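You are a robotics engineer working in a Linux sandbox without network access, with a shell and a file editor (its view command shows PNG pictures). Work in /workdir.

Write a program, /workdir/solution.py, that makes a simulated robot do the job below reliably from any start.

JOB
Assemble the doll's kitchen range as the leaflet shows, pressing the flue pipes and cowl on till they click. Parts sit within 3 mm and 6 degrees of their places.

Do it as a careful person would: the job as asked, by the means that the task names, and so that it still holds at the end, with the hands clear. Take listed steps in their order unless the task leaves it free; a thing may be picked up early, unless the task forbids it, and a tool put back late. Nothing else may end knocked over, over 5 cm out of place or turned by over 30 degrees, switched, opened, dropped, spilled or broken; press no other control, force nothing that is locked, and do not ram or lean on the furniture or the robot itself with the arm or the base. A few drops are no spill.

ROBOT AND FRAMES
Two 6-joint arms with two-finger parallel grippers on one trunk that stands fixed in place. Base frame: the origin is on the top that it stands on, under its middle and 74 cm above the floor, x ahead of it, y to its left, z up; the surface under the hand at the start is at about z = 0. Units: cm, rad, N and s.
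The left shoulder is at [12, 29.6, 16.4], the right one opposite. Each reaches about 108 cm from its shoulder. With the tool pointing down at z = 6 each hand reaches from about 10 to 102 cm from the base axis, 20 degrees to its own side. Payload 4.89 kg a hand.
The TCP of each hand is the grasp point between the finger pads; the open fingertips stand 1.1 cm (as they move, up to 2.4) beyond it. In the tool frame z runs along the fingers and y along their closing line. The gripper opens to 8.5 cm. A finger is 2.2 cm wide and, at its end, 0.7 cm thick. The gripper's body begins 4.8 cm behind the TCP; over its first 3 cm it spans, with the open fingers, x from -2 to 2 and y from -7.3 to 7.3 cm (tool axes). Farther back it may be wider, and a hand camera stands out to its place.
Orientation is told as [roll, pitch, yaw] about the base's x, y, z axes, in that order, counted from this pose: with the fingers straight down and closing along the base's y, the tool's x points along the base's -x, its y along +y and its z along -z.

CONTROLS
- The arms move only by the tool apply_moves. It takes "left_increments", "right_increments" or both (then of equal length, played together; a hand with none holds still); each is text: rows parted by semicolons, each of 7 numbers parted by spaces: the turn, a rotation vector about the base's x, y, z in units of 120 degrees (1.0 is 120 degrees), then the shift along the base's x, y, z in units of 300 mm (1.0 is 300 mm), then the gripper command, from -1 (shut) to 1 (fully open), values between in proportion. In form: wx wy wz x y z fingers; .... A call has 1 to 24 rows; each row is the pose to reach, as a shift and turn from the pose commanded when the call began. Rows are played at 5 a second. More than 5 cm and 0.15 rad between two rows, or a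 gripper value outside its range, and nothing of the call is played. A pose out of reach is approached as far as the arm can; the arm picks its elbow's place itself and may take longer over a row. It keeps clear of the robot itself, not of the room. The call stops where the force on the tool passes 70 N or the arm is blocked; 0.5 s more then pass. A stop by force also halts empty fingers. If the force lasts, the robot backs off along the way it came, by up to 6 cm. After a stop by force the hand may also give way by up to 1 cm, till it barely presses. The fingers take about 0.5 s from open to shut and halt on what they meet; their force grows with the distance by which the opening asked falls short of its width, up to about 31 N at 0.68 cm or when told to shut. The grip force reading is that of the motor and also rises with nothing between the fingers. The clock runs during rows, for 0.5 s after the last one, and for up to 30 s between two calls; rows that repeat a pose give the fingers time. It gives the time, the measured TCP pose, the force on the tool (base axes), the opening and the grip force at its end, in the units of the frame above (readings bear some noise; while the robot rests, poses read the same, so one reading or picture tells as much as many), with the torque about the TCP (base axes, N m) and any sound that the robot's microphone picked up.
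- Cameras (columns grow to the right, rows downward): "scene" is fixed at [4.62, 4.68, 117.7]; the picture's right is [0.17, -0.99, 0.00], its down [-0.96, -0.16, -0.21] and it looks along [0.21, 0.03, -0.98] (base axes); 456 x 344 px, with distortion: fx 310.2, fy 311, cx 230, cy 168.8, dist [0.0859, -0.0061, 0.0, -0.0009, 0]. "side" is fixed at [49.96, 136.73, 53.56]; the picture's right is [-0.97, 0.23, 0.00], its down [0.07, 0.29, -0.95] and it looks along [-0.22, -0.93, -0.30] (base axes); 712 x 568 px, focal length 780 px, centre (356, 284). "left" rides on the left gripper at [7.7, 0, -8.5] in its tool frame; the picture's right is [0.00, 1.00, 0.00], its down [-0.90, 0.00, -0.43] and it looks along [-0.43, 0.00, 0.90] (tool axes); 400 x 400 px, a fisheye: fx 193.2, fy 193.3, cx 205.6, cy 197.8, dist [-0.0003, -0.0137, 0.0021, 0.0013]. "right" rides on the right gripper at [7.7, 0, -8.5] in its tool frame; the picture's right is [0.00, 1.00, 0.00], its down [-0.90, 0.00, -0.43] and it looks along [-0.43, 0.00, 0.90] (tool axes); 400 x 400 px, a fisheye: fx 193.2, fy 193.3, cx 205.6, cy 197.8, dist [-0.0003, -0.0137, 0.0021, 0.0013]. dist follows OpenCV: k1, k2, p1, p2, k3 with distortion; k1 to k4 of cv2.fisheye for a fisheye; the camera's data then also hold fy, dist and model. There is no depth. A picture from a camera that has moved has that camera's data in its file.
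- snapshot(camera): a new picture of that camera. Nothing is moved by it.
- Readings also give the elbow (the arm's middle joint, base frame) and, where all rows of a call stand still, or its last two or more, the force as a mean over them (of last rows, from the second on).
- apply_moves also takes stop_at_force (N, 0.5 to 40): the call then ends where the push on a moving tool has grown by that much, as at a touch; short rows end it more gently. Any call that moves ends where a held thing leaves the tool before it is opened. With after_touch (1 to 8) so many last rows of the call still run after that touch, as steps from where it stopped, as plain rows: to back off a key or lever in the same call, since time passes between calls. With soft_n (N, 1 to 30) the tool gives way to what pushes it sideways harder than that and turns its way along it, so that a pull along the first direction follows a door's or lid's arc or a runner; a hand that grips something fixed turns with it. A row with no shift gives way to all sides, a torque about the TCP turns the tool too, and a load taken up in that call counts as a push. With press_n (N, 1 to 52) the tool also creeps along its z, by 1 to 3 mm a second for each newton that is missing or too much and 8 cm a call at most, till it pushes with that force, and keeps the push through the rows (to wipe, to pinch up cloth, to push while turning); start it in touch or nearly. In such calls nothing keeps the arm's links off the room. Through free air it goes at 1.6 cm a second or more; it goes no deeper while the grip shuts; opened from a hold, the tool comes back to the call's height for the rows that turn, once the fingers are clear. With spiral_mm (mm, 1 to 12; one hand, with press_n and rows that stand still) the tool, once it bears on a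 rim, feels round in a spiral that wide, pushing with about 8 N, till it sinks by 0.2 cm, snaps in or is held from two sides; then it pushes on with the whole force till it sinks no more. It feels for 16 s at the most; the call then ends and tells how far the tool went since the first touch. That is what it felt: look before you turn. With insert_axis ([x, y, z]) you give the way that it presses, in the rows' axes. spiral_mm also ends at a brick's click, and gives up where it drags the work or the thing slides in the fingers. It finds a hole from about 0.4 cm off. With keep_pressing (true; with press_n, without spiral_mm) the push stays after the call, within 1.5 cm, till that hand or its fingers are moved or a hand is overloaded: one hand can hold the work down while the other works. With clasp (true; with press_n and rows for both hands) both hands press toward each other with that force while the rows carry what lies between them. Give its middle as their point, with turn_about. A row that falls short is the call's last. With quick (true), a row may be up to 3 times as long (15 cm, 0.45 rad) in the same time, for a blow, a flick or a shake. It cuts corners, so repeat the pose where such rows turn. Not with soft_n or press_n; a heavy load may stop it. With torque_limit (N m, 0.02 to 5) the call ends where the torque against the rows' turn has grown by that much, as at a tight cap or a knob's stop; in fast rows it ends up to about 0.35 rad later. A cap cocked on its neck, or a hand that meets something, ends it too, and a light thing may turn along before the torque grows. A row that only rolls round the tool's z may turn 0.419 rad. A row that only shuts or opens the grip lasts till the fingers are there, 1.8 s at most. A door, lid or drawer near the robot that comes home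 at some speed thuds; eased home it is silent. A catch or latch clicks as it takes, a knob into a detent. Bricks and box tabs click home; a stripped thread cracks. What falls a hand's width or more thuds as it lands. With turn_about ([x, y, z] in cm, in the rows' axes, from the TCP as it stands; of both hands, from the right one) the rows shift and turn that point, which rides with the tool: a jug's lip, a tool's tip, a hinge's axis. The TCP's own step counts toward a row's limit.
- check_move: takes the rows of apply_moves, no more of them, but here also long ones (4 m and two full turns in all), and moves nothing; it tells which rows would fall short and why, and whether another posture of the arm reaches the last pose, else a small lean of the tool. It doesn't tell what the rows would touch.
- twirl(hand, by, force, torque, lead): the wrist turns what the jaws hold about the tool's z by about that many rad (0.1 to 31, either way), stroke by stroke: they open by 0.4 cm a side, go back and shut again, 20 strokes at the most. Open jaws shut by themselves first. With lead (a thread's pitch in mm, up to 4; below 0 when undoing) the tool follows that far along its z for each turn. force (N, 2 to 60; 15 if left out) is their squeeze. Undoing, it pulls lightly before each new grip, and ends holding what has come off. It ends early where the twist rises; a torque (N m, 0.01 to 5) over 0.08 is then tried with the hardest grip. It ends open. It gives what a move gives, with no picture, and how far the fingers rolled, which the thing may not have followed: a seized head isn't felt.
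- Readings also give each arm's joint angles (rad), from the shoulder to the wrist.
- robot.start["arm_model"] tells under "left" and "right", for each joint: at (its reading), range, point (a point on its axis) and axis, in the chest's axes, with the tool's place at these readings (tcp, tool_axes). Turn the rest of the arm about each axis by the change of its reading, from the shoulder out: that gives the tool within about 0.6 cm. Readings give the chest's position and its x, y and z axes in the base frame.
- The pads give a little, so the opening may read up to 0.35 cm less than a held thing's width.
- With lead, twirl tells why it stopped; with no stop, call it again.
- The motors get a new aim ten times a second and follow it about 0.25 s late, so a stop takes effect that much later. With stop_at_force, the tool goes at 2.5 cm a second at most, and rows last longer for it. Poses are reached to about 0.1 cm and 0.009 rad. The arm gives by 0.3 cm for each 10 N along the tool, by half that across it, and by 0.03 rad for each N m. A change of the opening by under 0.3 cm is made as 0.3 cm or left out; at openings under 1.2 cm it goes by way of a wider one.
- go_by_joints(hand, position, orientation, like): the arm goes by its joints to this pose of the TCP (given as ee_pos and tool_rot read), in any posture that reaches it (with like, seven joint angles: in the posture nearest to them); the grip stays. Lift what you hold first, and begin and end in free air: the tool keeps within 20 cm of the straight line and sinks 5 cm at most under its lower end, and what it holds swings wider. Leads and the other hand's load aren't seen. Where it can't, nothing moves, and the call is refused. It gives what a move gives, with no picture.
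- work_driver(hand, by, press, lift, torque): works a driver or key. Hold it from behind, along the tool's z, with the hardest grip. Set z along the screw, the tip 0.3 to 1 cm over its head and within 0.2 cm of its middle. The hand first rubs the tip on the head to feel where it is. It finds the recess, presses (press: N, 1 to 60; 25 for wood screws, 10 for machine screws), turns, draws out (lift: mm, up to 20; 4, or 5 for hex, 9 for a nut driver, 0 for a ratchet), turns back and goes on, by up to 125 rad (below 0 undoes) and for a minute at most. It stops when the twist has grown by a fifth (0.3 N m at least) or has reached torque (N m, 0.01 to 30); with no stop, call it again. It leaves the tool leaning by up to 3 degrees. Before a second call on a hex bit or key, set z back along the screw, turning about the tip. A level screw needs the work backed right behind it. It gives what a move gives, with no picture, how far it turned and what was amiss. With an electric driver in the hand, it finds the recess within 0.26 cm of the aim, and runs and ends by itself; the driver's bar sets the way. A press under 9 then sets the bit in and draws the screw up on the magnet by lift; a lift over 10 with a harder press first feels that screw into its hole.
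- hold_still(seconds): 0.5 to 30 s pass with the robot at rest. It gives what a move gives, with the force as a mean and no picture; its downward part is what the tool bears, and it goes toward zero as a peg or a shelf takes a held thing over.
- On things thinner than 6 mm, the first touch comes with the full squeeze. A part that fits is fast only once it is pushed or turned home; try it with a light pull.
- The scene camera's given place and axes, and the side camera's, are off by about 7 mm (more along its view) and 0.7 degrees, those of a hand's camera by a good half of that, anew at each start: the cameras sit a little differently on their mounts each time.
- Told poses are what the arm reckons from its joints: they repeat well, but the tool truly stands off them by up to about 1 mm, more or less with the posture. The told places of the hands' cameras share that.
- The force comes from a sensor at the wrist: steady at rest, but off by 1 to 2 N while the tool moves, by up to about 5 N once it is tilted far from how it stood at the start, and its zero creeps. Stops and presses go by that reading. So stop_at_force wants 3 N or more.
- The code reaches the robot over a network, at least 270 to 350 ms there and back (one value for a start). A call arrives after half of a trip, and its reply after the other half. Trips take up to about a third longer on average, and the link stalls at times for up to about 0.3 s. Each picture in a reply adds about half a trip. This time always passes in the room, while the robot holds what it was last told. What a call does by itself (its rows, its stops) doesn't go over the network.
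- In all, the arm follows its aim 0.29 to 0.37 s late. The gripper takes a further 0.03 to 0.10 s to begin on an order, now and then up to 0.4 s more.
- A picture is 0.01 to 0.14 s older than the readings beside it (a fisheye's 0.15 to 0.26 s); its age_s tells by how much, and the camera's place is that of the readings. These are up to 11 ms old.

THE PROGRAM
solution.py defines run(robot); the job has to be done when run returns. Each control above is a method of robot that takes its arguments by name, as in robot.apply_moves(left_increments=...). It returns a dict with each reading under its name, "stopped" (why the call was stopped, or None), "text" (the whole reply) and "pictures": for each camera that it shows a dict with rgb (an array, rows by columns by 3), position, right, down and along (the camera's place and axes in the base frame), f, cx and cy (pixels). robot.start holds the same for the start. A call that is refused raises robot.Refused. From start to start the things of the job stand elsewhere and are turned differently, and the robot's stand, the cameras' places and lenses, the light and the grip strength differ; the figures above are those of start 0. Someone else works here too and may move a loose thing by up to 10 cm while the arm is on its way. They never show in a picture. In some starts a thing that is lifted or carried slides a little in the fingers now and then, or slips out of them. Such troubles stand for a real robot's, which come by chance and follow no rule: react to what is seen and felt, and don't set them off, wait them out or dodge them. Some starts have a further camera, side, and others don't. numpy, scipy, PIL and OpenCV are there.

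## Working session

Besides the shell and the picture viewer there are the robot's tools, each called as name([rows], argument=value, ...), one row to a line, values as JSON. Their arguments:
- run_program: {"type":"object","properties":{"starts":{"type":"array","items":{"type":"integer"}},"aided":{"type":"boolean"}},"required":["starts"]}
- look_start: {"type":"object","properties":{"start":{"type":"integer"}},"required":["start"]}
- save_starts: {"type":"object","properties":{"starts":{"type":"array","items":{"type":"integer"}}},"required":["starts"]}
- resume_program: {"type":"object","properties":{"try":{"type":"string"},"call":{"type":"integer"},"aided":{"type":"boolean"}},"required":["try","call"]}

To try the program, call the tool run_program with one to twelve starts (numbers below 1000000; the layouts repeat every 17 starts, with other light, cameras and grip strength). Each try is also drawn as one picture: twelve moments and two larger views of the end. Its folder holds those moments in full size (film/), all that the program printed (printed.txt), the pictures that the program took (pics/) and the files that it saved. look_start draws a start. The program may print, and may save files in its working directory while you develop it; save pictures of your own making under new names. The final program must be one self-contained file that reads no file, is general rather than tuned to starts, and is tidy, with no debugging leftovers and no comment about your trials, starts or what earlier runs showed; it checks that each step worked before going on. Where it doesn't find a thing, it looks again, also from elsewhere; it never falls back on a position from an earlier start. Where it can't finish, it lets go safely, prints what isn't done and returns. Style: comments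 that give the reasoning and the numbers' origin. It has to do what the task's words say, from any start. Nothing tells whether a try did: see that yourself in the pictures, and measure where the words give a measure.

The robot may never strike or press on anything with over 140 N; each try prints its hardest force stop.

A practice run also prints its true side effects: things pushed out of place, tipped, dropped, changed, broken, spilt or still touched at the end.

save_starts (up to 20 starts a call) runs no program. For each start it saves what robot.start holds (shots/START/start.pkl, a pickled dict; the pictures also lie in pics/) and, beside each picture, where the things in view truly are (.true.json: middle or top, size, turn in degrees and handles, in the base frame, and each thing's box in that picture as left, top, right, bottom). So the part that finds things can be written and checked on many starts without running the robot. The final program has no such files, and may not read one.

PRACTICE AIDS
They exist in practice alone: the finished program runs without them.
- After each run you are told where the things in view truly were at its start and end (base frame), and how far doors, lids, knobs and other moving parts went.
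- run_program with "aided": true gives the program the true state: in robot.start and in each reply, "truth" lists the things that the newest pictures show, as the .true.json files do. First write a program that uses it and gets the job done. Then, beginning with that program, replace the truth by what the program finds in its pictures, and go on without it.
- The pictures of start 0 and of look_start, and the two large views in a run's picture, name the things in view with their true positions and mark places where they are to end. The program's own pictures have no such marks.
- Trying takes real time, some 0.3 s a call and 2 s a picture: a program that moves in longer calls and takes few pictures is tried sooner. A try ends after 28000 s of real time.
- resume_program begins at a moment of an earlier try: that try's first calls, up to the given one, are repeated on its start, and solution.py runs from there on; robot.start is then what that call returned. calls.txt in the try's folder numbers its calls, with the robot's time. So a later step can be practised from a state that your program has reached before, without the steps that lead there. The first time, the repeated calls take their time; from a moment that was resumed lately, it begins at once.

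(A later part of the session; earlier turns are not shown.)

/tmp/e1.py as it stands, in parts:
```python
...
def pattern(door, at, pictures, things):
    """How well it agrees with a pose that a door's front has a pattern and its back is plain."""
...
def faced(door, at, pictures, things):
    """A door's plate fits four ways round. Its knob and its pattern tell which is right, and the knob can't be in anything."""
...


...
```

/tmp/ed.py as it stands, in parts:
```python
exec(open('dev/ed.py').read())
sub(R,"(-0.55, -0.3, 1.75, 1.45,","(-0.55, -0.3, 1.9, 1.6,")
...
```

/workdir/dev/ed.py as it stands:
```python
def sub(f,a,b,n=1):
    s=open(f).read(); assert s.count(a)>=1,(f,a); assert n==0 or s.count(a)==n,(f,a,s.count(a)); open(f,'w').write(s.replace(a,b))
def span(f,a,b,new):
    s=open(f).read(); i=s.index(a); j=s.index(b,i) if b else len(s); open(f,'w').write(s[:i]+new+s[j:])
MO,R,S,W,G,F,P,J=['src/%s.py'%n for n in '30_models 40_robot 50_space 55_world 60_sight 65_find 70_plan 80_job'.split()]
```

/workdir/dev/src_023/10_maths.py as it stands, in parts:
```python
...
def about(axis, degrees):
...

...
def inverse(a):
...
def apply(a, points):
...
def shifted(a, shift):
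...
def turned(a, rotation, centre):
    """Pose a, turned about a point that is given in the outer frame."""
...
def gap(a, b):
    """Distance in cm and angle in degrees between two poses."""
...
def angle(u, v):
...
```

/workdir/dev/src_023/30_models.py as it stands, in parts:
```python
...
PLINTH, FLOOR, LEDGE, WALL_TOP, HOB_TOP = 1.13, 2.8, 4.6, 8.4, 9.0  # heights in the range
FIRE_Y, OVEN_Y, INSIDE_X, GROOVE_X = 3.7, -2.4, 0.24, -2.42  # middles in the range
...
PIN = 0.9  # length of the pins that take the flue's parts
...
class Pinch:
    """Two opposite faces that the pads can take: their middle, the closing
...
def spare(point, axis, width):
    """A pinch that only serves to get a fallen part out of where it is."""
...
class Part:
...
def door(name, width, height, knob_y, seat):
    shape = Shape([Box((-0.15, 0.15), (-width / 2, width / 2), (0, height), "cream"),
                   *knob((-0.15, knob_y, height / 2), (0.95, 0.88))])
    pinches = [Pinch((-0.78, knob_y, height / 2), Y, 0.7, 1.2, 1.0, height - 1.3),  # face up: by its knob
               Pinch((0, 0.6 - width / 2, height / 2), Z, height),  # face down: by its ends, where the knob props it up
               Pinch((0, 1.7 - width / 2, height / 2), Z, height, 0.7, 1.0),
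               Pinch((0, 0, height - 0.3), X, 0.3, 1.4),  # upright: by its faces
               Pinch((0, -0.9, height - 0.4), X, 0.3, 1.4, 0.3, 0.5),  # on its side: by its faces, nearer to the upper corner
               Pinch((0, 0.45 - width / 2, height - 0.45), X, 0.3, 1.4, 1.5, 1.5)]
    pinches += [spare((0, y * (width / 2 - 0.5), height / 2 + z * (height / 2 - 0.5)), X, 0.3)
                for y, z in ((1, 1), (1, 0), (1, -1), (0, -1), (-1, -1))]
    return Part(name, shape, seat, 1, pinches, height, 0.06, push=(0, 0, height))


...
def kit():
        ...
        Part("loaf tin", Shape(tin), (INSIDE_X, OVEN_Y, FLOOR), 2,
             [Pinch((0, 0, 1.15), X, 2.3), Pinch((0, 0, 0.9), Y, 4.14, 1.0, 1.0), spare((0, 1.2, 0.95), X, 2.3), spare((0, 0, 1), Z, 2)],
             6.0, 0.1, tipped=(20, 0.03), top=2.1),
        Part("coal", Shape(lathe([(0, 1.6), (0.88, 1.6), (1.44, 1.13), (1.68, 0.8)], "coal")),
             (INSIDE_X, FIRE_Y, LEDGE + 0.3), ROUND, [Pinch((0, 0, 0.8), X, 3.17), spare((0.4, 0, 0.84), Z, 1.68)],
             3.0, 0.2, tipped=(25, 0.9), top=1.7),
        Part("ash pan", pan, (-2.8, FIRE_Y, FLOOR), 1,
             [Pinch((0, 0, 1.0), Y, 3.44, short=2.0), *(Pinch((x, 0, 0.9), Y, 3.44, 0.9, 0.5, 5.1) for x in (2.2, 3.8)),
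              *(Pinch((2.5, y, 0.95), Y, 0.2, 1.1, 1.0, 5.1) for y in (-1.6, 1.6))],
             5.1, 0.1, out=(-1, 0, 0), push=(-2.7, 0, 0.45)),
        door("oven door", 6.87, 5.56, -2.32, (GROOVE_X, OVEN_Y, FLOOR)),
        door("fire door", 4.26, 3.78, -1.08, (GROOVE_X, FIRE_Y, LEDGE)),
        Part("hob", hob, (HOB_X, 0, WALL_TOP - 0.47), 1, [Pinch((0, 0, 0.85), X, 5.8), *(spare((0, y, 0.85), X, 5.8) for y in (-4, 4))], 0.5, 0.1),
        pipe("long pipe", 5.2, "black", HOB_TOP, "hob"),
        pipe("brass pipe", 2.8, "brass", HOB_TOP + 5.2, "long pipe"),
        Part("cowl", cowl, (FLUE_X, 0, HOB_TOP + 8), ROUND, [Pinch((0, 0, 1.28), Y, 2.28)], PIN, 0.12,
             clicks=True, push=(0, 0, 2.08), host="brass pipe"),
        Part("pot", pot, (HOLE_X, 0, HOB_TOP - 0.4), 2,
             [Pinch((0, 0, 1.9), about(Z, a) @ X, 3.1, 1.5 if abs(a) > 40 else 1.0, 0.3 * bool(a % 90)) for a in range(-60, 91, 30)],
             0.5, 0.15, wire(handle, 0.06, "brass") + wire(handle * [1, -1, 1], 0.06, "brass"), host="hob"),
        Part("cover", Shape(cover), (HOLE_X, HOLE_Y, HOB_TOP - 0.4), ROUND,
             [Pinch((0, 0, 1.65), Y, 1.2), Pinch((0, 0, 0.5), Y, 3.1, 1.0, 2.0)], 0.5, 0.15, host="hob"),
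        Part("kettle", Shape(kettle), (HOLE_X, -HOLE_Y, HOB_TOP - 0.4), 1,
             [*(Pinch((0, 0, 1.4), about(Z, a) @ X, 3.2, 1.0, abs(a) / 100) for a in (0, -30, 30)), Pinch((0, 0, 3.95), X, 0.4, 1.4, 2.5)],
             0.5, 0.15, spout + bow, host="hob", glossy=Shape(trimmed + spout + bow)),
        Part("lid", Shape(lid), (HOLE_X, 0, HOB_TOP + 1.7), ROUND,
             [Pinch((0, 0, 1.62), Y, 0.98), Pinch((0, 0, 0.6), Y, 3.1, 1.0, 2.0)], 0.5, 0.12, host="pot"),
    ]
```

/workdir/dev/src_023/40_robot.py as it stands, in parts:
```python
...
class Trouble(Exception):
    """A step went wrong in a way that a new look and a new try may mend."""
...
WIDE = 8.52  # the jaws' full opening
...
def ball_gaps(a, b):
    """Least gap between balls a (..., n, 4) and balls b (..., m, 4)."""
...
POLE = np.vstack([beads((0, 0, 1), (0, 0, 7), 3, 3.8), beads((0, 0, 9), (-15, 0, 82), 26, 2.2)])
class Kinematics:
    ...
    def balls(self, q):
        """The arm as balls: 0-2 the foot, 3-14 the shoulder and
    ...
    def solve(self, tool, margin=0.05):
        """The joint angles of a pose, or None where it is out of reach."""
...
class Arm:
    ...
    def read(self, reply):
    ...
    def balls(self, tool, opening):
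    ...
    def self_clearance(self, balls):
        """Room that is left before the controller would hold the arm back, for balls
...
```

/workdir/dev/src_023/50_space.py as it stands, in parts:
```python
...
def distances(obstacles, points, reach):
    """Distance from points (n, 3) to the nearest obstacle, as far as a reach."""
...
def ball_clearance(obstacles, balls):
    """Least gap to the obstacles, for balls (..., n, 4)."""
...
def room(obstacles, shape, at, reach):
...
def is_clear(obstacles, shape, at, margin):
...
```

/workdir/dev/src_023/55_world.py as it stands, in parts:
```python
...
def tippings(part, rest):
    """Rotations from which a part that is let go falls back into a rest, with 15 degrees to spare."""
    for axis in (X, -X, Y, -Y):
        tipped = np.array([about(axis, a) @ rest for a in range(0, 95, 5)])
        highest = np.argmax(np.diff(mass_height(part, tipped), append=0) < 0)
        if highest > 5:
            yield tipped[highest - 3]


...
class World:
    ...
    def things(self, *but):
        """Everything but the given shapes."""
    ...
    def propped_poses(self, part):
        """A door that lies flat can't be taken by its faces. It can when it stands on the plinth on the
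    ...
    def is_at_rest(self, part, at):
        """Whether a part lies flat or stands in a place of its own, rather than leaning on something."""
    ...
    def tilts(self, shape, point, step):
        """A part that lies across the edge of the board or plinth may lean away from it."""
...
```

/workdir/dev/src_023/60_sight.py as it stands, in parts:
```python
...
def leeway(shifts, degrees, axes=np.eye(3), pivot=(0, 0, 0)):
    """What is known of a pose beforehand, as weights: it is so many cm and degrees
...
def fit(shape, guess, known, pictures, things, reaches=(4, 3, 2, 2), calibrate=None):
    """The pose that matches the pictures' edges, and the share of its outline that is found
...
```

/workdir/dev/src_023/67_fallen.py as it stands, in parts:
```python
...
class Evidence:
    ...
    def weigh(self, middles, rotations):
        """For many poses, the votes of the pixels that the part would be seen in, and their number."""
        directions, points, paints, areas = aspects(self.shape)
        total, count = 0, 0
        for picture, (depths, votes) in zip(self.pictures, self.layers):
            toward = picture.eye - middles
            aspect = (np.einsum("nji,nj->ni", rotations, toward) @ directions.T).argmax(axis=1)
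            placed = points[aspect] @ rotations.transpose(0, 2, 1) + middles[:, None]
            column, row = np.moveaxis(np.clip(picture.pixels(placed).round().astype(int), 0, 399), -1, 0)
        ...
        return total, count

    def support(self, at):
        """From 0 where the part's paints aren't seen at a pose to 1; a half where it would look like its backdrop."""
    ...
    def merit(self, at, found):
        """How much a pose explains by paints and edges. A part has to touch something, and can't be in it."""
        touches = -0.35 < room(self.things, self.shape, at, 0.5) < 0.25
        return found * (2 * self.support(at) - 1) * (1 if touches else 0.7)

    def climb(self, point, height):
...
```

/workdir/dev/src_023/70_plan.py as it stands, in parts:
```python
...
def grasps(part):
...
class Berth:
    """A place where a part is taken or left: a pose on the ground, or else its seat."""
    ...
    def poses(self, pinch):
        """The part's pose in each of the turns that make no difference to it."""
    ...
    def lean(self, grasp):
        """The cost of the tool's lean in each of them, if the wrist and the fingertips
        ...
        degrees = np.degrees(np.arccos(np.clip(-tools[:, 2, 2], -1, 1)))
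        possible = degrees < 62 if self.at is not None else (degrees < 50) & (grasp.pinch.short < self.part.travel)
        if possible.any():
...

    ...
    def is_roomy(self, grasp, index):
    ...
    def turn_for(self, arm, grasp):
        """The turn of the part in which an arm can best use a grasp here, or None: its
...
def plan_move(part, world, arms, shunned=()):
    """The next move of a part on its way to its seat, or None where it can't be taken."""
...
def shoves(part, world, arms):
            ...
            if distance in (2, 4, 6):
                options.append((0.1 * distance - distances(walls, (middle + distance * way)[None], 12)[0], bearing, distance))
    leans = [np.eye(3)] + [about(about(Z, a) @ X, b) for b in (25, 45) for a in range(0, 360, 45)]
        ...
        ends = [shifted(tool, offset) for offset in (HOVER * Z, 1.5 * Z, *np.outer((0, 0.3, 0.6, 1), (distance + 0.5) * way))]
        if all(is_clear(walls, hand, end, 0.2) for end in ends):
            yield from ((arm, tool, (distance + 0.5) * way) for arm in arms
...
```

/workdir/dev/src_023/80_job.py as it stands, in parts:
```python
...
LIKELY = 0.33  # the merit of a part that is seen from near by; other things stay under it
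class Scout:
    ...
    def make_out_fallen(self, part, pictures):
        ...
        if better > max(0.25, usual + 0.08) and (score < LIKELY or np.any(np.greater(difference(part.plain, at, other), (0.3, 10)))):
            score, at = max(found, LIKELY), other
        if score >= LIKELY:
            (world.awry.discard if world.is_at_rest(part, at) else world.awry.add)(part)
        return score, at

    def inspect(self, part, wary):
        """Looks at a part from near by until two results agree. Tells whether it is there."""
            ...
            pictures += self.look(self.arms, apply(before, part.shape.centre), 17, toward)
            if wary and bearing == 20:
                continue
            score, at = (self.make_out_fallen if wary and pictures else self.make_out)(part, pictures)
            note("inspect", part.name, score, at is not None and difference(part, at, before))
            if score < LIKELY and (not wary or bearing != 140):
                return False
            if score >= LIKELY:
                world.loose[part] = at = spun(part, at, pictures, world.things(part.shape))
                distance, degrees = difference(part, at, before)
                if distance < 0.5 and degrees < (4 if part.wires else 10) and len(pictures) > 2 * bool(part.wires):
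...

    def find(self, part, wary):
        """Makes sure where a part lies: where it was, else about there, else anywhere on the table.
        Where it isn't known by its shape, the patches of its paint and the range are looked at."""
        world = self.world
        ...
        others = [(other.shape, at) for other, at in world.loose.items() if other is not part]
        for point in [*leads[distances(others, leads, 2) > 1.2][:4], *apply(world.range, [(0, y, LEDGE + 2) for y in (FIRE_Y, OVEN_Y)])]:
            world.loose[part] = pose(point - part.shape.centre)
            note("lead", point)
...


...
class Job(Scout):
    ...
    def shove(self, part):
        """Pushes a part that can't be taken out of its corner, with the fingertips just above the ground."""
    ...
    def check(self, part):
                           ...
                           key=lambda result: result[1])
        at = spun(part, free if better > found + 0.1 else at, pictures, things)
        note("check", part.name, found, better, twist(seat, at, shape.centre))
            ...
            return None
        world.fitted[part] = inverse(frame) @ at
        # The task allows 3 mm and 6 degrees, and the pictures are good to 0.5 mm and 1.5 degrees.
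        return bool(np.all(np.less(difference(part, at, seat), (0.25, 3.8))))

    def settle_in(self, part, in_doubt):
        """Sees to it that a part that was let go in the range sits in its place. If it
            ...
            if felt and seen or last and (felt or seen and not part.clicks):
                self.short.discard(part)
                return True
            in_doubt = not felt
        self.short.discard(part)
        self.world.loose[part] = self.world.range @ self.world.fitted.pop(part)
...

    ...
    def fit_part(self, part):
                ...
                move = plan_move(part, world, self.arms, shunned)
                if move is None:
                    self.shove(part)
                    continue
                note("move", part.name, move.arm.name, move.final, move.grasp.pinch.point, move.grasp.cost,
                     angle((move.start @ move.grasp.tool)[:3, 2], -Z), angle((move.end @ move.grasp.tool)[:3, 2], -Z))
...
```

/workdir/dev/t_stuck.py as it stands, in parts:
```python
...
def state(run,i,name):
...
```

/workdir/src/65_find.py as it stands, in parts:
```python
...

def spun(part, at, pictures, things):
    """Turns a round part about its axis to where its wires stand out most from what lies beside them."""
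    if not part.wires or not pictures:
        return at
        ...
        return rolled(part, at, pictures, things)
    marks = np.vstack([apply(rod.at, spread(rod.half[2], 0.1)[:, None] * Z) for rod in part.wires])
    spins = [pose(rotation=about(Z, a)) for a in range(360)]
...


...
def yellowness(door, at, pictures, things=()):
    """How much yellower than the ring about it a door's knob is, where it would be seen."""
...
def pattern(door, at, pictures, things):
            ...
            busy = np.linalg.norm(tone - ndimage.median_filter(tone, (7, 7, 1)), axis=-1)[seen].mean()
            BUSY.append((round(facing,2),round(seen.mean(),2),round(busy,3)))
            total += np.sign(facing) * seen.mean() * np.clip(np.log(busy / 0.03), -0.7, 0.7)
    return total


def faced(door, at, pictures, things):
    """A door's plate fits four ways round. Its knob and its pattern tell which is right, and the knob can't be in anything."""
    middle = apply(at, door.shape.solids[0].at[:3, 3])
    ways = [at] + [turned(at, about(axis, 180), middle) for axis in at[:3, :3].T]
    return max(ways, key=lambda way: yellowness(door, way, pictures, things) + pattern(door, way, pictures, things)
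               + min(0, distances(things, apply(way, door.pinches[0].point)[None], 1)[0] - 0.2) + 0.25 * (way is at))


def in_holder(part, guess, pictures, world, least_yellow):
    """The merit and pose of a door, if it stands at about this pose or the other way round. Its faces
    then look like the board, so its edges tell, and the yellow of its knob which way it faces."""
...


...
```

```bash
cd /workdir && cat > /tmp/e2.py <<'E'
exec(open('dev/ed.py').read())
L='src/67_fallen.py'
sub(F,"            BUSY.append((round(facing,2),round(seen.mean(),2),round(busy,3)))\n","")
sub(F,"""np.clip(np.log(busy / 0.03), -0.7, 0.7)""","""np.clip(np.log(busy / 0.035), -0.7, 0.7)  # 0.01 behind, 0.1 in front""")
span(F,"def faced(","def in_holder(",'''def faced(door, at, pictures, things):
    """A door's plate fits four ways round. Its knob and its pattern tell which is right, and the knob can't be in anything."""
    middle = apply(at, door.shape.solids[0].at[:3, 3])
    ways = [at] + [turned(at, about(axis, 180), middle) for axis in at[:3, :3].T]
    best = max(ways, key=lambda way: yellowness(door, way, pictures, things) + pattern(door, way, pictures, things)
               + 2 * min(0, distances(things, apply(way, door.pinches[0].point)[None], 1)[0] - 0.1) + 0.3 * (way is at))
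    return at if best is at else fit(door.shape, best, leeway(0.3, 8), pictures, things, (4, 3, 2, 2))[0]


''')
sub(F,'''    """Turns a round part about its axis to where its wires stand out most from what lies beside them."""
    if not part.wires or not pictures:''','''    """Turns a round part about its axis to where its wires stand out most from what lies beside them."""
    if not part.wires or not pictures:''')
# one entry for what only small things tell
span(F,"def spun(","    marks = np.vstack",'''def spun(part, at, pictures, things):
    """Turns a round part about its axis to where its wires stand out most from what lies beside them."""
''')
sub(F,"def in_holder(",'''def oriented(part, at, pictures, things):
    """The pose of a part whose outline doesn't tell how it is turned."""
    method = faced if part.is_door else rolled if part.glossy else spun if part.wires else None
    return method(part, at, pictures, things) if method and pictures else at


def in_holder(''')
sub(J,"at = spun(part, free if","at = oriented(part, free if")
sub(J,"""                world.loose[part] = at = spun(part, at, pictures, world.things(part.shape))
""","""                world.loose[part] = at = oriented(part, at, pictures, world.things(part.shape))
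                if wary:
                    (world.awry.discard if world.is_at_rest(part, at) else world.awry.add)(part)
""")
sub(J,"""            score, at = max(found, LIKELY), other
        if score >= LIKELY:
            (world.awry.discard if world.is_at_rest(part, at) else world.awry.add)(part)
        return score, at
""","""            return max(found, LIKELY), other
        return score, at
""")
sub(J,"""            if wary and bearing == 20:
                continue
            score, at = (self.make_out_fallen if wary and pictures else self.make_out)(part, pictures)
""","""            if wary and bearing == 20:
                continue
            if not pictures:
                return False
            score, at = (self.make_out_fallen if wary else self.make_out)(part, pictures)
""")
sub(J,"""        world.fitted[part] = inverse(frame) @ at
""","""        world.fitted[part] = inverse(frame) @ at
        if part.is_door and gap(at, seat)[1] > 90:
            self.give_up_seat(part)
            raise Trouble(f"the {part.name} is the wrong way round")
""")
sub(J,"""        self.short.discard(part)
        self.world.loose[part] = self.world.range @ self.world.fitted.pop(part)
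        return False
""","""        self.give_up_seat(part)
        return False

    def give_up_seat(self, part):
        self.short.discard(part)
        self.world.loose[part] = self.world.range @ self.world.fitted.pop(part)
""")
sub(L,"        total, count = 0, 0\n","        total = count = np.zeros(len(middles))\n")
sub(L,"""        touches = -0.35 < room(self.things, self.shape, at, 0.5) < 0.25
        return found * (2 * self.support(at) - 1) * (1 if touches else 0.7)
""","""        space = room(self.things, self.shape, at, 0.5)
        sunk = space < -0.35 and not self.part.is_door  # a door may only be the wrong way round
        return found * (2 * self.support(at) - 1) * (0.5 if sunk else 1 if -0.35 < space < 0.25 else 0.7)
""")
# leads: also the loose hob, on which a part may have come to lie
sub(J,"""        for point in [*leads[distances(others, leads, 2) > 1.2][:4], *apply(world.range, [(0, y, LEDGE + 2) for y in (FIRE_Y, OVEN_Y)])]:
""","""        inside = apply(world.range, [(0, y, LEDGE + 2) for y in (FIRE_Y, OVEN_Y)])
        on_hob = [apply(at, (0, y, 2)) for other, at in world.loose.items() if other.name == "hob" and other is not part for y in (-3.5, 3.5)]
        for point in [*leads[distances(others, leads, 2) > 1.2][:4], *inside, *on_hob]:
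""")
sub(J,"the patches of its paint and the range are looked at.","the patches of its paint, the range and the hob are looked at.")
# planning
sub(P,"possible = degrees < 62 if self.at is not None","possible = degrees < 80 if self.at is not None")
sub(W,'''    """Rotations from which a part that is let go falls back into a rest, with 15 degrees to spare."""''','''    """Rotations from which a part that is let go falls back into a rest: by 20 degrees, and with 15 to spare."""''')
sub(W,"""        if highest > 5:
            yield tipped[highest - 3]
""","""        yield from (tipped[step] for step in {4, highest - 3} if 2 < step <= highest - 3)
""")
sub(MO,"""    return Part(name, shape, seat, 1, pinches, height, 0.06""","""    pinches += [spare((0, 0, z), Y, width) for z in (0.6, height - 0.6)]  # tipped over its knob onto a long side
    return Part(name, shape, seat, 1, pinches, height, 0.06""")
sub(MO,"""              *(Pinch((2.5, y, 0.95), Y, 0.2, 1.1, 1.0, 5.1) for y in (-1.6, 1.6))],""","""              *(Pinch((2.5, y, 0.95), Y, 0.2, 1.1, 1.0, 5.1) for y in (-1.6, 1.6)), *(spare((2.5, y, 0.6), Z, 1.2) for y in (-1.2, 1.2))],""")
sub(MO,"for y in (-4, 4))], 0.5, 0.1),","for y in (-5.6, -4, 4, 5.6)),\n                                                    *(spare((x, 0, 0.77), Z, 0.6) for x in (-2.4, 2.5))], 0.5, 0.1),")
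sub(MO,"[Pinch((0, 0, 1.28), Y, 2.28)], PIN","[Pinch((0, 0, 1.28), Y, 2.28), spare((0, 0, 0.4), Y, 1.66)], PIN")
sub(MO,"Pinch((0, 0, 3.95), X, 0.4, 1.4, 2.5)],","Pinch((0, 0, 3.95), X, 0.4, 1.4, 2.5),\n              *(spare((0, 0, 1.2), about(Z, a) @ X, 3.2) for a in (-60, -45, 45, 60, 90))],")
sub(P,"""                options.append((0.1 * distance - distances(walls, (middle + distance * way)[None], 12)[0], bearing, distance))""",
"""                end = middle + distance * way
                straddles = len(world.tilts(shape, end, 30)) > 1
                options.append((0.1 * distance + 4 * straddles - distances(walls, end[None], 12)[0], bearing, distance))""")
sub(P,"""        if all(is_clear(walls, hand, end, 0.2) for end in ends):""","""        if ground < middle[2] - 0.2 and all(is_clear(walls, hand, end, 0.2) for end in ends):""")
sub(J,"""                if move is None:
                    self.shove(part)
                    continue
""","""                if move is None and in_doubt:  # its fall may have moved what lay beside it
                    self.review_beside(part)
                    move = plan_move(part, world, self.arms, shunned)
                if move is None:
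                    self.shove(part)
                    continue
""")
sub(J,"""    def find(self, part, wary):""","""    def review_beside(self, part):
        world = self.world
        for other, at in list(world.loose.items()):
            if other is not part and not is_clear([(other.shape, at)], part.shape, world.loose[part], 2) and not self.inspect(other, False):
                del world.loose[other]

    def find(self, part, wary):""")
E
./py /tmp/e2.py && grep -n "spun" src/*.py dev/*.py | cut -c1-120; (./py dev/t_stuck.py "23/212:342,348,353:oven door" "23/210:126:fire door" 23/203:69:cowl 23/203:162,177:kettle 23/207:28:hob > /tmp/r1.txt 2>&1 &  ./py dev/t_rests.py "ash pan" hob kettle "oven door" "fire door" > /tmp/r2.txt 2>&1; wait); cat /tmp/r1.txt /tmp/r2.txt
```

```text
src/65_find.py:198:def spun(part, at, pictures, things):
src/65_find.py:318:    method = faced if part.is_door else rolled if part.glossy else spun if part.wires else None
dev/seated.py:8:    at,f=fit(part.plain.shape,seat,leeway((.12,.12,.001),(.01,.01,2)),ps,W.things(part.shape)); at=spun(
dev/t_close.py:15:    at=spun(part,at,Q)
dev/t_held.py:15:            at,f=fit(part.plain.shape,g,known,[p],[],(3,2,2)); s=spun(part,at,[p])
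dev/t_held.py:17:            print(run[1:3],run[9:],i,'closing %4d'%np.degrees(np.arctan2(*(g[:3,:3].T@p.tool[:3,1])[1::
dev/t_spin.py:16:            a=spun(part,at,Q); span=360/part.order; e.append('%d'%((np.degrees(np.arctan2(a[1,0],a[0,0]
23/212:342,348,353:oven door 342 [30.64   4.931  1.429] down [-0.953  0.073  0.294] rest False !!NONE here=True 5s
23/212:342,348,353:oven door 348 [27.184  2.717  1.211] down [-0.984  0.177 -0.004] rest True !!NONE here=True 4s
23/212:342,348,353:oven door 353 [17.291  8.357  0.624] down [-1.    -0.005 -0.026] rest True !!NONE here=True 4s
23/210:126:fire door 126 [32.025 15.92   1.29 ] down [-0.945 -0.052  0.322] rest False !!NONE here=False 0s
23/203:69:cowl 69 [50.366  3.756  1.125] down [0.704 0.149 0.694] rest True L1/2/9 c6.3 >> L0/9/59 c1.3 >> L0/30/45 c0.3 32s
23/203:162,177:kettle 162 [39.711  9.78   2.209] down [ 0.851 -0.525  0.031] rest True L7/16/39 c6.3 >> L3/44/0 c2.5 10s
23/203:162,177:kettle 177 [39.632  8.581  2.213] down [ 0.843 -0.538  0.027] rest True L7/16/39 c6.3 >> L3/44/0 c2.5 10s
23/207:28:hob 28 [33.94  14.086  1.528] down [-0.199  0.001  0.98 ] rest True !!NONE here=False 0s
ash pan down [-0. -0. -1.] L0/0/0 c0.6 0s
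ash pan down [ 0.11 -0.    0.99] L0/38/45 c1.3 >> L0/59/30 c0.0 3s
ash pan down [-0. -1. -0.] L6/0/30 c5.0 >> (falls 59) L0/0/0 c0.6 7s
ash pan down [0. 1. 0.] L5/0/30 c5.0 >> (falls 59) L0/0/0 c0.6 8s
ash pan down [ 1. -0. -0.] L0/59/30 c0.0 0s
oven door down [ 1. -0. -0.] L0/0/0 c2.0 >> L0/59/30 c2.3 5s
oven door down [-0.98  0.17 -0.  ] L1/35/36 c0.6 >> L3/45/45 c0.0 6s
fire door down [ 1. -0. -0.] L0/0/0 c2.0 >> L0/59/30 c2.3 3s
fire door down [-0.95  0.31  0.  ] L1/27/30 c0.6 >> L3/46/45 c0.6 6s
hob down [-0. -0. -1.] L0/0/0 c1.0 0s
hob down [-0.19 -0.    0.98] !!NONE 0s
hob down [ 1. -0. -0.] L5/59/35 c5.0 >> (falls 70) L0/0/0 c1.0 3s
kettle down [-0. -0. -1.] L0/0/0 c0.0 0s
kettle down [ 0.3  -0.    0.95] L8/27/44 c6.0 >> L8/15/30 c6.3 >> L3/44/0 c2.5 26s
kettle down [ 1.   -0.    0.01] L8/15/30 c6.3 >> L3/44/0 c2.5 6s
kettle down [ 0.71 -0.   -0.71] L3/44/0 c2.5 0s
```

```bash
cd /workdir && ./py /tmp/d2.py "23/210:126:fire door" 23/207:28:hob | cut -c1-700; cat > /tmp/d4.py <<'E'
__name__='x'
exec(open('dev/t_stuck.py').read())
from collections import Counter
W,p,order=state('023_start212',348,'oven door')
seat=Berth(p,W)
for at in W.propped_poses(p):
    b=Berth(p,W,at); c=Counter()
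    for g in grasps(p):
        k=[x is g.pinch for x in p.pinches].index(True)
        if not (np.isfinite(b.lean(g).min()) and np.isfinite(seat.lean(g).min())): continue
        t1=b.poses(g.pinch)[0]@g.tool; t2=seat.poses(g.pinch)[0]@g.tool
        c[k,int(round(angle(t1[:3,2],-Z))),int(round(angle(t2[:3,2],-Z))),'fits' if not g.fits else 'roomP' if not b.is_roomy(g,0) else 'roomS' if not seat.is_roomy(g,0) else ''.join('%s%d%d'%(a.name[0],bool(b.turn_for(a,g)),bool(seat.turn_for(a,g))) for a in order)]+=1
    print(c)
print([q.name for q in W.fitted])
E
./py /tmp/d4.py
```

```text
23/210:126:fire door {(8, 'room', ('table', 'board', 'range', 'fix', 'fix')): 1, (8, 'room', ('table', 'board', 'range', 'fix')): 1, (8, 'room', ('table', 'board', 'range')): 36, (8, 'room', ('table', 'board', 'range', 'grate', 'ash pan')): 6, (8, 'room', ('table', 'board', 'range', 'ash pan')): 2, (8, 'room', ('table', 'board', 'range', 'grate', 'coal', 'ash pan')): 4, (8, 'room', ('table', 'board', 'range', 'grate', 'coal', 'ash pan', 'oven door')): 12, (9, 'room', ('table', 'board', 'fix', 'fix')): 7, (9, 'room', ('table', 'board', 'fix')): 9, (9, 'room', ('table', 'board', 'range', 'fix', 'fix')): 1, (9, 'room', ('table', 'board', 'range', 'fix')): 1, (9, 'fits'): 2, (9, 'room', ('table'
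   near []
   propped [27.554 -0.08   4.002] True True False
   propped [22.858 14.21   4.002] True True False
23/207:28:hob {(6, 'fits'): 42}
   near []
Counter({(3, 46, 45, 'l10r10'): 14, (5, 75, 15, 'l00r01'): 12, (4, 46, 45, 'l10r10'): 10, (5, 46, 45, 'roomS'): 10, (3, 75, 15, 'roomP'): 7, (3, 75, 15, 'l00r01'): 7, (3, 60, 30, 'l10r00'): 7, (3, 60, 30, 'l10r10'): 7, (4, 75, 15, 'roomP'): 7, (4, 75, 15, 'l00r01'): 7, (4, 60, 30, 'l10r00'): 7, (4, 60, 30, 'l10r10'): 7, (5, 60, 30, 'roomS'): 6, (4, 46, 45, 'roomS'): 4, (5, 60, 30, 'l10r00'): 4, (5, 60, 30, 'l10r10'): 4, (5, 46, 45, 'l10r10'): 4, (5, 75, 15, 'roomS'): 2})
Counter({(3, 75, 15, 'roomP'): 14, (3, 60, 30, 'roomP'): 14, (4, 75, 15, 'roomP'): 14, (4, 60, 30, 'roomP'): 14, (5, 75, 15, 'roomP'): 14, (5, 46, 45, 'roomS'): 10, (3, 46, 45, 'roomP'): 9, (5, 60, 30, 'roomP'): 9, (4, 46, 45, 'roomP'): 7, (3, 46, 45, 'l00r00'): 5, (4, 46, 45, 'l00r00'): 5, (5, 46, 45, 'l00r00'): 4, (5, 60, 30, 'roomS'): 3, (4, 46, 45, 'roomS'): 2, (5, 60, 30, 'l00r00'): 2})
['grate', 'loaf tin', 'ash pan']
```

```bash
cd /workdir && sed -n 1,150p src/40_robot.py
```

```text
# --------------------------------------------------------------------------
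# The robot: its hands, its arms and the calls that move them.
# --------------------------------------------------------------------------

class Trouble(Exception):
    """A step went wrong in a way that a new look and a new try may mend."""


class Stuck(Trouble):
    """No step was found, so that a new try is likely to end the same way."""


WIDE = 8.52  # the jaws' full opening
MOUNT = pose([7.68, 0, -8.45], np.array([[0, 1, 0], [-0.9028, 0, -0.43], [-0.43, 0, 0.9028]]).T)


def finger_tip(opening):
    """How far the fingertips stand beyond the TCP: they swing on links of 5.75 cm."""
    return np.sqrt(5.749 ** 2 - (opening / 2 - 0.57) ** 2) - 3.3


def finger_links(opening):
    """The three links behind the finger on the +y side, as ends in (y, z), and their half width in x."""
    h, joint = opening / 2, finger_tip(opening) - 4.45
    elbow = (h + 2.35, joint - 0.35)
    return [((h + 1.3, joint + 0.25), elbow, 1.3), ((1.27, -7.8), (h + 0.75, joint), 1.95),
            ((h + 2.5, joint - 0.65), (5.5 + 0.17 * h, -6.35 - 0.55 * h), 1.3)]


@lru_cache(maxsize=None)
def hand_shape(opening):
    """The hand in its tool frame. The steps on a finger's back were found by touch."""
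    solids = [Box((-2, 2), (-3.6, 3.6), (-7.8, -4.8), "robot"), Cone((-16, -7.8), (4.2, 4.2), "robot"),
              Box((-5.6, -3), (-2, 2), (-11, -7), "robot"), Box((-1.4, 1.4), (-1.4, 1.4), (-2.7, -0.1), "robot", MOUNT)]
    for side in (np.eye(4), pose(rotation=about(Z, 180))):
        tip = side @ pose([0, opening / 2, finger_tip(opening)])
        solids += [Box((-1.1, 1.1), (0, 0.68), (-3.75, 0), "robot", tip),
                   Box((-0.75, 0.75), (0.68, 1.08), (-3.9, -0.55), "robot", tip),
                   Box((-0.75, 0.75), (1.08, 1.38), (-3.9, -0.85), "robot", tip)]
        for a, b, half in finger_links(opening):
            a, b = np.array([0, *a]), np.array([0, *b])
            solids.append(Box((-half, half), (-0.55, 0.55), (-0.45, np.linalg.norm(b - a) + 0.45), "robot",
                              side @ pose(a, about(X, np.degrees(np.arctan2(a[1] - b[1], b[2] - a[2]))))))
    return Shape(solids, step=0.25)


def beads(a, b, count, radius):
    """A row of balls, each as x, y, z and radius."""
    share = np.linspace(0, 1, count)[:, None]
    return np.column_stack([np.asarray(a) * (1 - share) + np.asarray(b) * share, np.full(count, radius)])


def moved_balls(a, balls):
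    return np.column_stack([apply(a, balls[:, :3]), balls[:, 3]])


@lru_cache(maxsize=None)
def hand_balls(opening):
    """A rougher and slightly larger hand, for ways through the air."""
    h, tip = opening / 2, finger_tip(opening)
    balls = [beads((0, 0, -8.5), (0, 0, -14), 3, 4.0), beads((-4.3, 0, -8), (-4.3, 0, -10), 2, 2.0),
             beads((8.2, 0, -9.6), (5.5, 0, -10.8), 2, 2.1)]
    for s, x in itertools.product((-1, 1), (-0.55, 0.55)):
        balls.append(beads((x, s * (h + 0.55), tip - 0.55), (x, s * (h + 0.7), tip - 3.3), 4, 0.8))
        balls += [beads((2 * x, s * a[0], a[1]), (2 * x, s * b[0], b[1]), 3, 0.9) for a, b, _ in finger_links(opening)]
    return np.vstack(balls)


def ball_gaps(a, b):
    """Least gap between balls a (..., n, 4) and balls b (..., m, 4)."""
    squares = sum((a[..., :, None, i] - b[..., None, :, i]) ** 2 for i in range(3))
    return (np.sqrt(squares) - a[..., :, None, 3] - b[..., None, :, 3]).min(axis=(-1, -2))


# The camera mast as the controller keeps clear of it, found with check_move.
POLE = np.vstack([beads((0, 0, 1), (0, 0, 7), 3, 3.8), beads((0, 0, 9), (-15, 0, 82), 26, 2.2)])


class Kinematics:
    """Closed-form kinematics of one arm, in the posture that it starts in.
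    The lengths are those between the axes of robot.start["arm_model"]."""

    UPPER, FORE, OFFSET, WRIST, TOOL, SHOULDER = 42.5, 39.2, 13.4, 10.0, 24.2, 13.8

    def __init__(self, name, start):
        model = start["arm_model"][name]
        self.side = 1.0 if name == "right" else -1.0
        self.base = np.array(start["chest position"]) + model["point"][0]
        self.limits = np.delete(np.array(model["range"]), 2, axis=0)
        self.limits[2, 0], self.limits[4] = 0.3, (0.35, np.pi - 0.35)  # away from the stretched elbow and wrist

    def bearings(self, heading):
        cosine, sine = np.cos(heading), np.sin(heading)
        return np.array([cosine, sine, 0]), self.side * np.array([-sine, cosine, 0])

    def chain(self, q):
        ahead, across = self.bearings(self.side * q[0])

        def leaning(a):
            return np.sin(a) * ahead + np.cos(a) * Z

        elbow = self.base + self.UPPER * leaning(q[1])
        wrist = elbow + self.FORE * leaning(q[1] + q[2])
        link = leaning(q[1] + q[2] - q[3] + np.pi / 2)
        z = np.sin(q[4]) * leaning(q[1] + q[2] - q[3] + np.pi) + np.cos(q[4]) * across
        x = turn(self.side * q[5] * z) @ -link
        position = wrist + self.OFFSET * across + self.WRIST * link + self.TOOL * z
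        return pose(position, np.column_stack([x, cross(z, x), z])), across, elbow, wrist, link

    def forward(self, q):
        return self.chain(q)[0]

    def balls(self, q):
        """The arm as balls: 0-2 the foot, 3-14 the shoulder and
        upper arm, 15-27 the elbow and forearm, 28-38 the wrist."""
        tool, across, elbow, wrist, link = self.chain(q)
        base, z, second = self.base, tool[:3, 2], wrist + self.OFFSET * across
        third = second + self.WRIST * link
        return np.vstack([
            beads(base - 14 * Z, base + 2 * Z, 3, 6.7), beads(base + 4 * across, base + 15.8 * across, 3, 6.0),
            beads(base + self.SHOULDER * across, elbow + self.SHOULDER * across, 9, 5.3),
            beads(elbow + 2 * across, elbow + 15 * across, 3, 5.9), beads(elbow, wrist, 10, 4.3),
            beads(wrist - 2 * across, second - across, 4, 4.4), beads(second - link, third, 3, 4.6),
            beads(third - 2 * z, third + 9 * z, 4, 4.2)])

    def solve(self, tool, margin=0.05):
        """The joint angles of a pose, or None where it is out of reach."""
        s, z = self.side, tool[:3, 2]
        third = tool[:3, 3] - self.TOOL * z - self.base
        radius = np.hypot(third[0], third[1])
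        if radius < self.OFFSET + 2:
            return None
        heading = np.arctan2(third[1], third[0]) - s * np.arcsin(self.OFFSET / radius)
        ahead, across = self.bearings(heading)
        link = s * unit(cross(z, across))
        wrist = third - self.WRIST * link
        out, up = wrist @ ahead, wrist[2]
        cosine = (out ** 2 + up ** 2 - self.UPPER ** 2 - self.FORE ** 2) / (2 * self.UPPER * self.FORE)
        if abs(cosine) > 0.995:
            return None
        bend = np.arccos(cosine)
        lean = np.arctan2(out, up) - np.arctan2(self.FORE * np.sin(bend), self.UPPER + self.FORE * cosine)
        pitch = lean + bend + np.pi / 2 - np.arctan2(link @ ahead, link[2])
        pitch = (pitch - self.limits[3, 0]) % (2 * np.pi) + self.limits[3, 0]
        roll = s * np.arctan2(cross(-link, tool[:3, 0]) @ z, -link @ tool[:3, 0])
        q = np.array([s * heading, lean, bend, pitch, np.arccos(np.clip(z @ across, -1, 1)), roll])
        return q if np.all((q > self.limits[:, 0] + margin) & (q < self.limits[:, 1] - margin)) else None


def straight(a, b, step):
```

```bash
cd /workdir && sed -n 150,248p src/40_robot.py; cat > /tmp/d5.py <<'E'
__name__='x'
exec(open('dev/t_stuck.py').read())
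W,p,order=state('023_start212',348,'oven door')
seat=Berth(p,W); seen=set()
for g in grasps(p):
    k=[x is g.pinch for x in p.pinches].index(True)
    if k not in (0,3) or g.cost>p.pinches[k].cost+.01 or not np.isfinite(seat.lean(g).min()): continue
    t=seat.poses(g.pinch)[0]@g.tool; o=[]
    if t[1,2]<-.01: continue
    for a in order:
        for e in (t,shifted(t,7*Z)):
            q=a.kinematics.solve(e)
            if q is None: o.append('noIK'); continue
            b=a.balls(e,WIDE); own=a.kinematics.balls(q)
            o.append('%s self%.1f(pole%.1f other%.1f) obs%.1f'%(a.name[0],a.self_clearance(b),ball_gaps(b[15:],POLE),ball_gaps(b[15:],a.other.parked_balls),ball_clearance(seat.fixed+seat.loose,b[6:39])))
    print(k,t[:3,2].round(2),t[:3,0].round(1),g.fits and seat.is_roomy(g,0),o)
E
./py /tmp/d5.py
```

```text
def straight(a, b, step):
    """Rows from one pose to another, at most a step and 6 degrees apart."""
    distance, degrees = gap(a, b)
    count = int(max(1, np.ceil(distance / step), np.ceil(degrees / 6)))
    return [between(a, b, i / count) for i in range(1, count + 1)]


class Arm:
    # Where an arm waits while the other works: the left turns its shoulder
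    # away from the parts; the right has the wall beside it and can't.
    PARKED = {"left": (-2.6, -0.2, 1.6, 1.4, np.pi / 2, 0), "right": (-0.55, -0.3, 1.9, 1.6, np.pi / 2, 0)}

    def __init__(self, robot, name):
        self.robot, self.name = robot, name
        self.kinematics = Kinematics(name, robot.start)
        self.read(robot.start)
        self.parked = self.kinematics.forward(self.PARKED[name])
        self.parked_balls = self.balls(self.parked, WIDE)[:39]
        self.mount = MOUNT  # the camera on the tool, until it is calibrated
        self.aim = self.tool  # the commanded pose, which the rows count from
        self.opening = WIDE  # as commanded
        self.load = None  # the part in the jaws and its pose in the tool frame
        self.clicks = 0  # how many have been heard
        self.caution = 0  # more room that is left to the robot itself, once the controller has held the arm back
        self.other = None

    def read(self, reply):
        rotation = Rotation.from_euler("xyz", reply[self.name + "_tool_rot"]).as_matrix() @ DOWN
        self.tool = pose(reply[self.name + "_ee_pos"], rotation)
        self.joints = np.delete(reply[self.name + "_joint angles"], 2)  # the third reading is no joint
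        self.width = reply[self.name + "_width"]
        self.force = np.array(reply[self.name + "_ft_force"])

    def balls(self, tool, opening):
        q = self.kinematics.solve(tool, margin=-0.1)
        return np.vstack([self.kinematics.balls(self.joints if q is None else q), moved_balls(tool, hand_balls(round(opening, 1)))])

    def self_clearance(self, balls):
        """Room that is left before the controller would hold the arm back, for balls
        (..., n, 4) of arm and hand. The margins are those that check_move shows."""
        moving, hand = balls[..., 6:, :], balls[..., 39:, :]
        return np.min([ball_gaps(moving, self.other.parked_balls) - 3.0, ball_gaps(moving, POLE) - 0.8,
                       ball_gaps(balls[..., 32:, :], balls[..., :15, :]) - 3.2,
                       ball_gaps(hand, balls[..., 18:27, :]) - 2.5], axis=0) - self.caution

    def turns(self, rows):
        """The rows' rotation vectors. Beyond half a turn they go on growing, so that they don't jump."""
        vectors = [np.zeros(3)]
        for row in rows:
            vector = turn_vector(row[:3, :3] @ self.aim[:3, :3].T)
            vectors.append(min(vector, vector - 2 * np.pi * unit(vector), key=lambda v: np.linalg.norm(v - vectors[-1])))
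        return vectors[1:]

    def call(self, control, rows, **options):
        numbers = [[*vector / np.radians(120), *(row[:3, 3] - self.aim[:3, 3]) / 30, 2 * self.opening / WIDE - 1]
                   for row, vector in zip(rows, self.turns(rows))]
        options[self.name + "_increments"] = "; ".join(" ".join(f"{value:.5f}" for value in row) for row in numbers)
        try:
            return control(**options)
        except self.robot.Refused as refusal:
            raise Trouble(f"a move was refused: {refusal}") from refusal

    def can_play(self, rows):
        """Asks the controller, whose idea of the robot's own room is not quite that of the balls.
        Near a full turn a rotation vector's direction is unsteady, so the asking ends at 4.5 rad."""
        count = np.argmax(np.append(np.linalg.norm(self.turns(rows), axis=1) > 4.5, True))
        calls = (count + 23) // 24  # a call takes 24 rows, but they may be far apart
        return all("fall short" not in self.call(self.robot.check_move, rows[first:count:calls])["text"] for first in range(calls))

    def play(self, rows, **options):
        """Moves the tool through poses. Tells whether a touch stopped it."""
        for first in range(0, len(rows), 24):
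            chunk = rows[first:first + 24]
            reply = self.call(self.robot.apply_moves, chunk, **options)
            self.read(reply)
            self.clicks += "snap" in reply["text"] or "click" in reply["text"]
            stopped, short = reply["stopped"], "out of reach" in reply["text"]
            self.aim = self.tool if stopped or short else chunk[-1]
            if stopped and "stop_at_force" in options and "force on the tool changed" in stopped:
                return True
            if stopped:
                raise Trouble(stopped)
            if short and gap(self.tool, chunk[-1])[0] > 0.3:
                self.caution = min(2, self.caution + 1)
                raise Trouble(f"the {self.name} arm fell short")
        return False

    def line(self, target, step=1.5):
        """Goes straight to a pose; a last row at rest lets the arm catch up."""
        return self.play(straight(self.aim, target, step) + [target])

    def home_in(self, target, lead):
        """Comes to a pose over the last stretch `lead`. The joints stick and leave the tool up
        to 0.5 mm and 0.4 degrees off, so it moves on in steps, each aimed off by what was missing."""
        self.line(shifted(target, -lead))
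        for share in (1, 2 / 3, 1 / 3):
            missing = twist(self.tool, shifted(target, -share * lead), np.zeros(3))
            self.play([twisted(shifted(self.aim, lead / 3), 0.7 * missing, np.zeros(3))] * 2)
            trace(missing)
0 [ 0. -0. -1.] [-1.  0. -0.] False ['l self-2.1(pole14.8 other0.9) obs2.1', 'l self-0.1(pole16.6 other2.9) obs2.1', 'r self8.2(pole19.7 other47.4) obs2.1', 'r self11.2(pole20.6 other47.6) obs2.1']
0 [ 0. -0. -1.] [ 1. -0.  0.] False ['l self-2.1(pole14.8 other0.9) obs2.1', 'l self-0.1(pole16.6 other2.9) obs2.1', 'r self9.2(pole20.6 other47.4) obs2.1', 'r self11.7(pole22.7 other47.6) obs2.1']
0 [-0.26  0.   -0.97] [-1.   0.   0.3] False ['l self-0.8(pole14.5 other2.2) obs2.1', 'l self0.1(pole15.7 other3.1) obs2.1', 'r self9.8(pole21.1 other47.9) obs2.1', 'r self12.0(pole23.2 other48.1) obs2.1']
0 [-0.26  0.   -0.97] [ 1.  -0.  -0.3] False ['l self-0.8(pole14.5 other2.2) obs2.1', 'l self0.1(pole15.7 other3.1) obs2.1', 'r self11.8(pole21.1 other47.9) obs2.1', 'r self12.0(pole23.3 other48.1) obs2.1']
0 [-0.5   0.   -0.87] [-0.9  0.   0.5] False ['l self0.4(pole14.6 other3.4) obs2.1', 'l self0.4(pole15.3 other3.4) obs2.1', 'r self12.0(pole21.4 other48.3) obs2.1', 'r self11.9(pole23.3 other48.5) obs2.1']
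0 [-0.5   0.   -0.87] [ 0.9 -0.  -0.5] False ['l self0.4(pole14.6 other3.4) obs2.1', 'l self0.4(pole15.3 other3.4) obs2.1', 'r self12.2(pole21.4 other48.3) obs2.1', 'r self11.9(pole23.3 other48.5) obs2.1']
0 [-0.71  0.   -0.71] [-0.7  0.   0.7] False ['l self1.3(pole15.4 other4.3) obs2.1', 'l self0.6(pole15.6 other3.6) obs2.1', 'r self11.8(pole21.7 other48.8) obs2.1', 'r self11.5(pole21.8 other48.9) obs2.1']
0 [-0.71  0.   -0.71] [ 0.7 -0.  -0.7] False ['l self1.3(pole15.4 other4.3) obs2.1', 'l self0.6(pole15.6 other3.6) obs2.1', 'r self11.8(pole21.7 other48.8) obs2.1', 'r self11.5(pole21.8 other48.9) obs2.1']
0 [ 0.71 -0.   -0.71] [-0.7  0.  -0.7] False ['l self-5.3(pole2.0 other-2.3) obs2.1', 'l self-3.1(pole2.9 other-0.1) obs2.1', 'r self-1.1(pole12.5 other46.5) obs2.1', 'r self3.6(pole13.0 other46.6) obs-4.6']
0 [ 0.71 -0.   -0.71] [ 0.7 -0.   0.7] False ['l self-5.3(pole2.0 other-2.3) obs2.1', 'l self-3.1(pole2.9 other-0.1) obs2.1', 'r self-1.1(pole12.5 other46.5) obs2.1', 'r self3.6(pole13.0 other46.6) obs-4.6']
0 [ 0.5  -0.   -0.87] [-0.9  0.  -0.5] False ['l self-4.7(pole5.9 other-1.7) obs2.1', 'l self-3.9(pole7.1 other-0.9) obs2.1', 'r self1.9(pole15.6 other46.8) obs0.1', 'r self7.0(pole16.5 other46.9) obs-4.6']
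0 [ 0.5  -0.   -0.87] [ 0.9 -0.   0.5] False ['l self-4.7(pole5.9 other-1.7) obs2.1', 'l self-3.9(pole7.1 other-0.9) obs2.1', 'r self1.9(pole15.6 other46.8) obs0.1', 'r self7.0(pole16.5 other46.9) obs-4.6']
0 [ 0.26 -0.   -0.97] [-1.   0.  -0.3] False ['l self-3.4(pole11.1 other-0.4) obs2.1', 'l self-0.7(pole12.3 other2.3) obs2.1', 'r self5.6(pole17.7 other47.1) obs1.9', 'r self10.2(pole18.5 other47.2) obs-0.5']
0 [ 0.26 -0.   -0.97] [ 1.  -0.   0.3] False ['l self-3.4(pole11.1 other-0.4) obs2.1', 'l self-0.7(pole12.3 other2.3) obs2.1', 'r self5.6(pole19.3 other47.1) obs1.9', 'r self10.6(pole20.5 other47.2) obs-0.5']
3 [ 0. -0. -1.] [ 0.  1. -0.] True ['l self1.5(pole15.4 other4.5) obs2.1', 'l self3.2(pole17.4 other6.2) obs2.1', 'r self9.5(pole18.1 other43.2) obs2.1', 'r self11.9(pole20.0 other43.9) obs2.1']
3 [ 0. -0. -1.] [-0. -1.  0.] True ['l self-0.6(pole15.4 other2.4) obs2.1', 'l self2.8(pole17.4 other5.8) obs2.1', 'r self9.5(pole18.1 other47.0) obs2.1', 'r self10.9(pole20.0 other47.1) obs2.1']
3 [ 0.    0.26 -0.97] [0.  1.  0.3] True ['l self-0.3(pole12.2 other2.7) obs2.1', 'l self1.8(pole13.6 other4.8) obs2.1', 'r self5.1(pole19.0 other46.3) obs2.1', 'r self8.2(pole21.0 other47.2) obs2.1']
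3 [ 0.    0.26 -0.97] [-0.  -1.  -0.3] True ['l self-2.2(pole12.2 other0.8) obs2.1', 'l self1.0(pole13.6 other4.0) obs2.1', 'r self5.1(pole19.0 other49.5) obs2.1', 'r self8.2(pole21.0 other50.0) obs2.1']
3 [ 0.    0.5  -0.87] [0.  0.9 0.5] True ['l self-2.5(pole8.6 other0.5) obs2.1', 'l self0.2(pole9.5 other3.2) obs2.1', 'r self1.4(pole19.3 other49.7) obs2.1', 'r self2.9(pole21.2 other50.7) obs2.1']
3 [ 0.    0.5  -0.87] [-0.  -0.9 -0.5] True ['l self-2.5(pole8.6 other0.5) obs2.1', 'l self-1.2(pole9.5 other1.8) obs2.1', 'r self1.4(pole19.3 other51.2) obs2.1', 'r self2.9(pole21.2 other51.2) obs2.1']
3 [ 0.    0.71 -0.71] [0.  0.7 0.7] True ['l self-4.3(pole5.4 other-1.3) obs2.1', 'l self-1.7(pole5.8 other1.3) obs2.1', 'r self-3.6(pole13.6 other51.5) obs2.1', 'r self-1.6(pole14.6 other51.5) obs2.1']
3 [ 0.    0.71 -0.71] [-0.  -0.7 -0.7] True ['l self-4.3(pole5.4 other-1.3) obs2.1', 'l self-2.4(pole5.8 other0.6) obs2.1', 'r self-3.6(pole13.6 other51.5) obs2.1', 'r self-1.6(pole14.6 other51.5) obs2.1']
```

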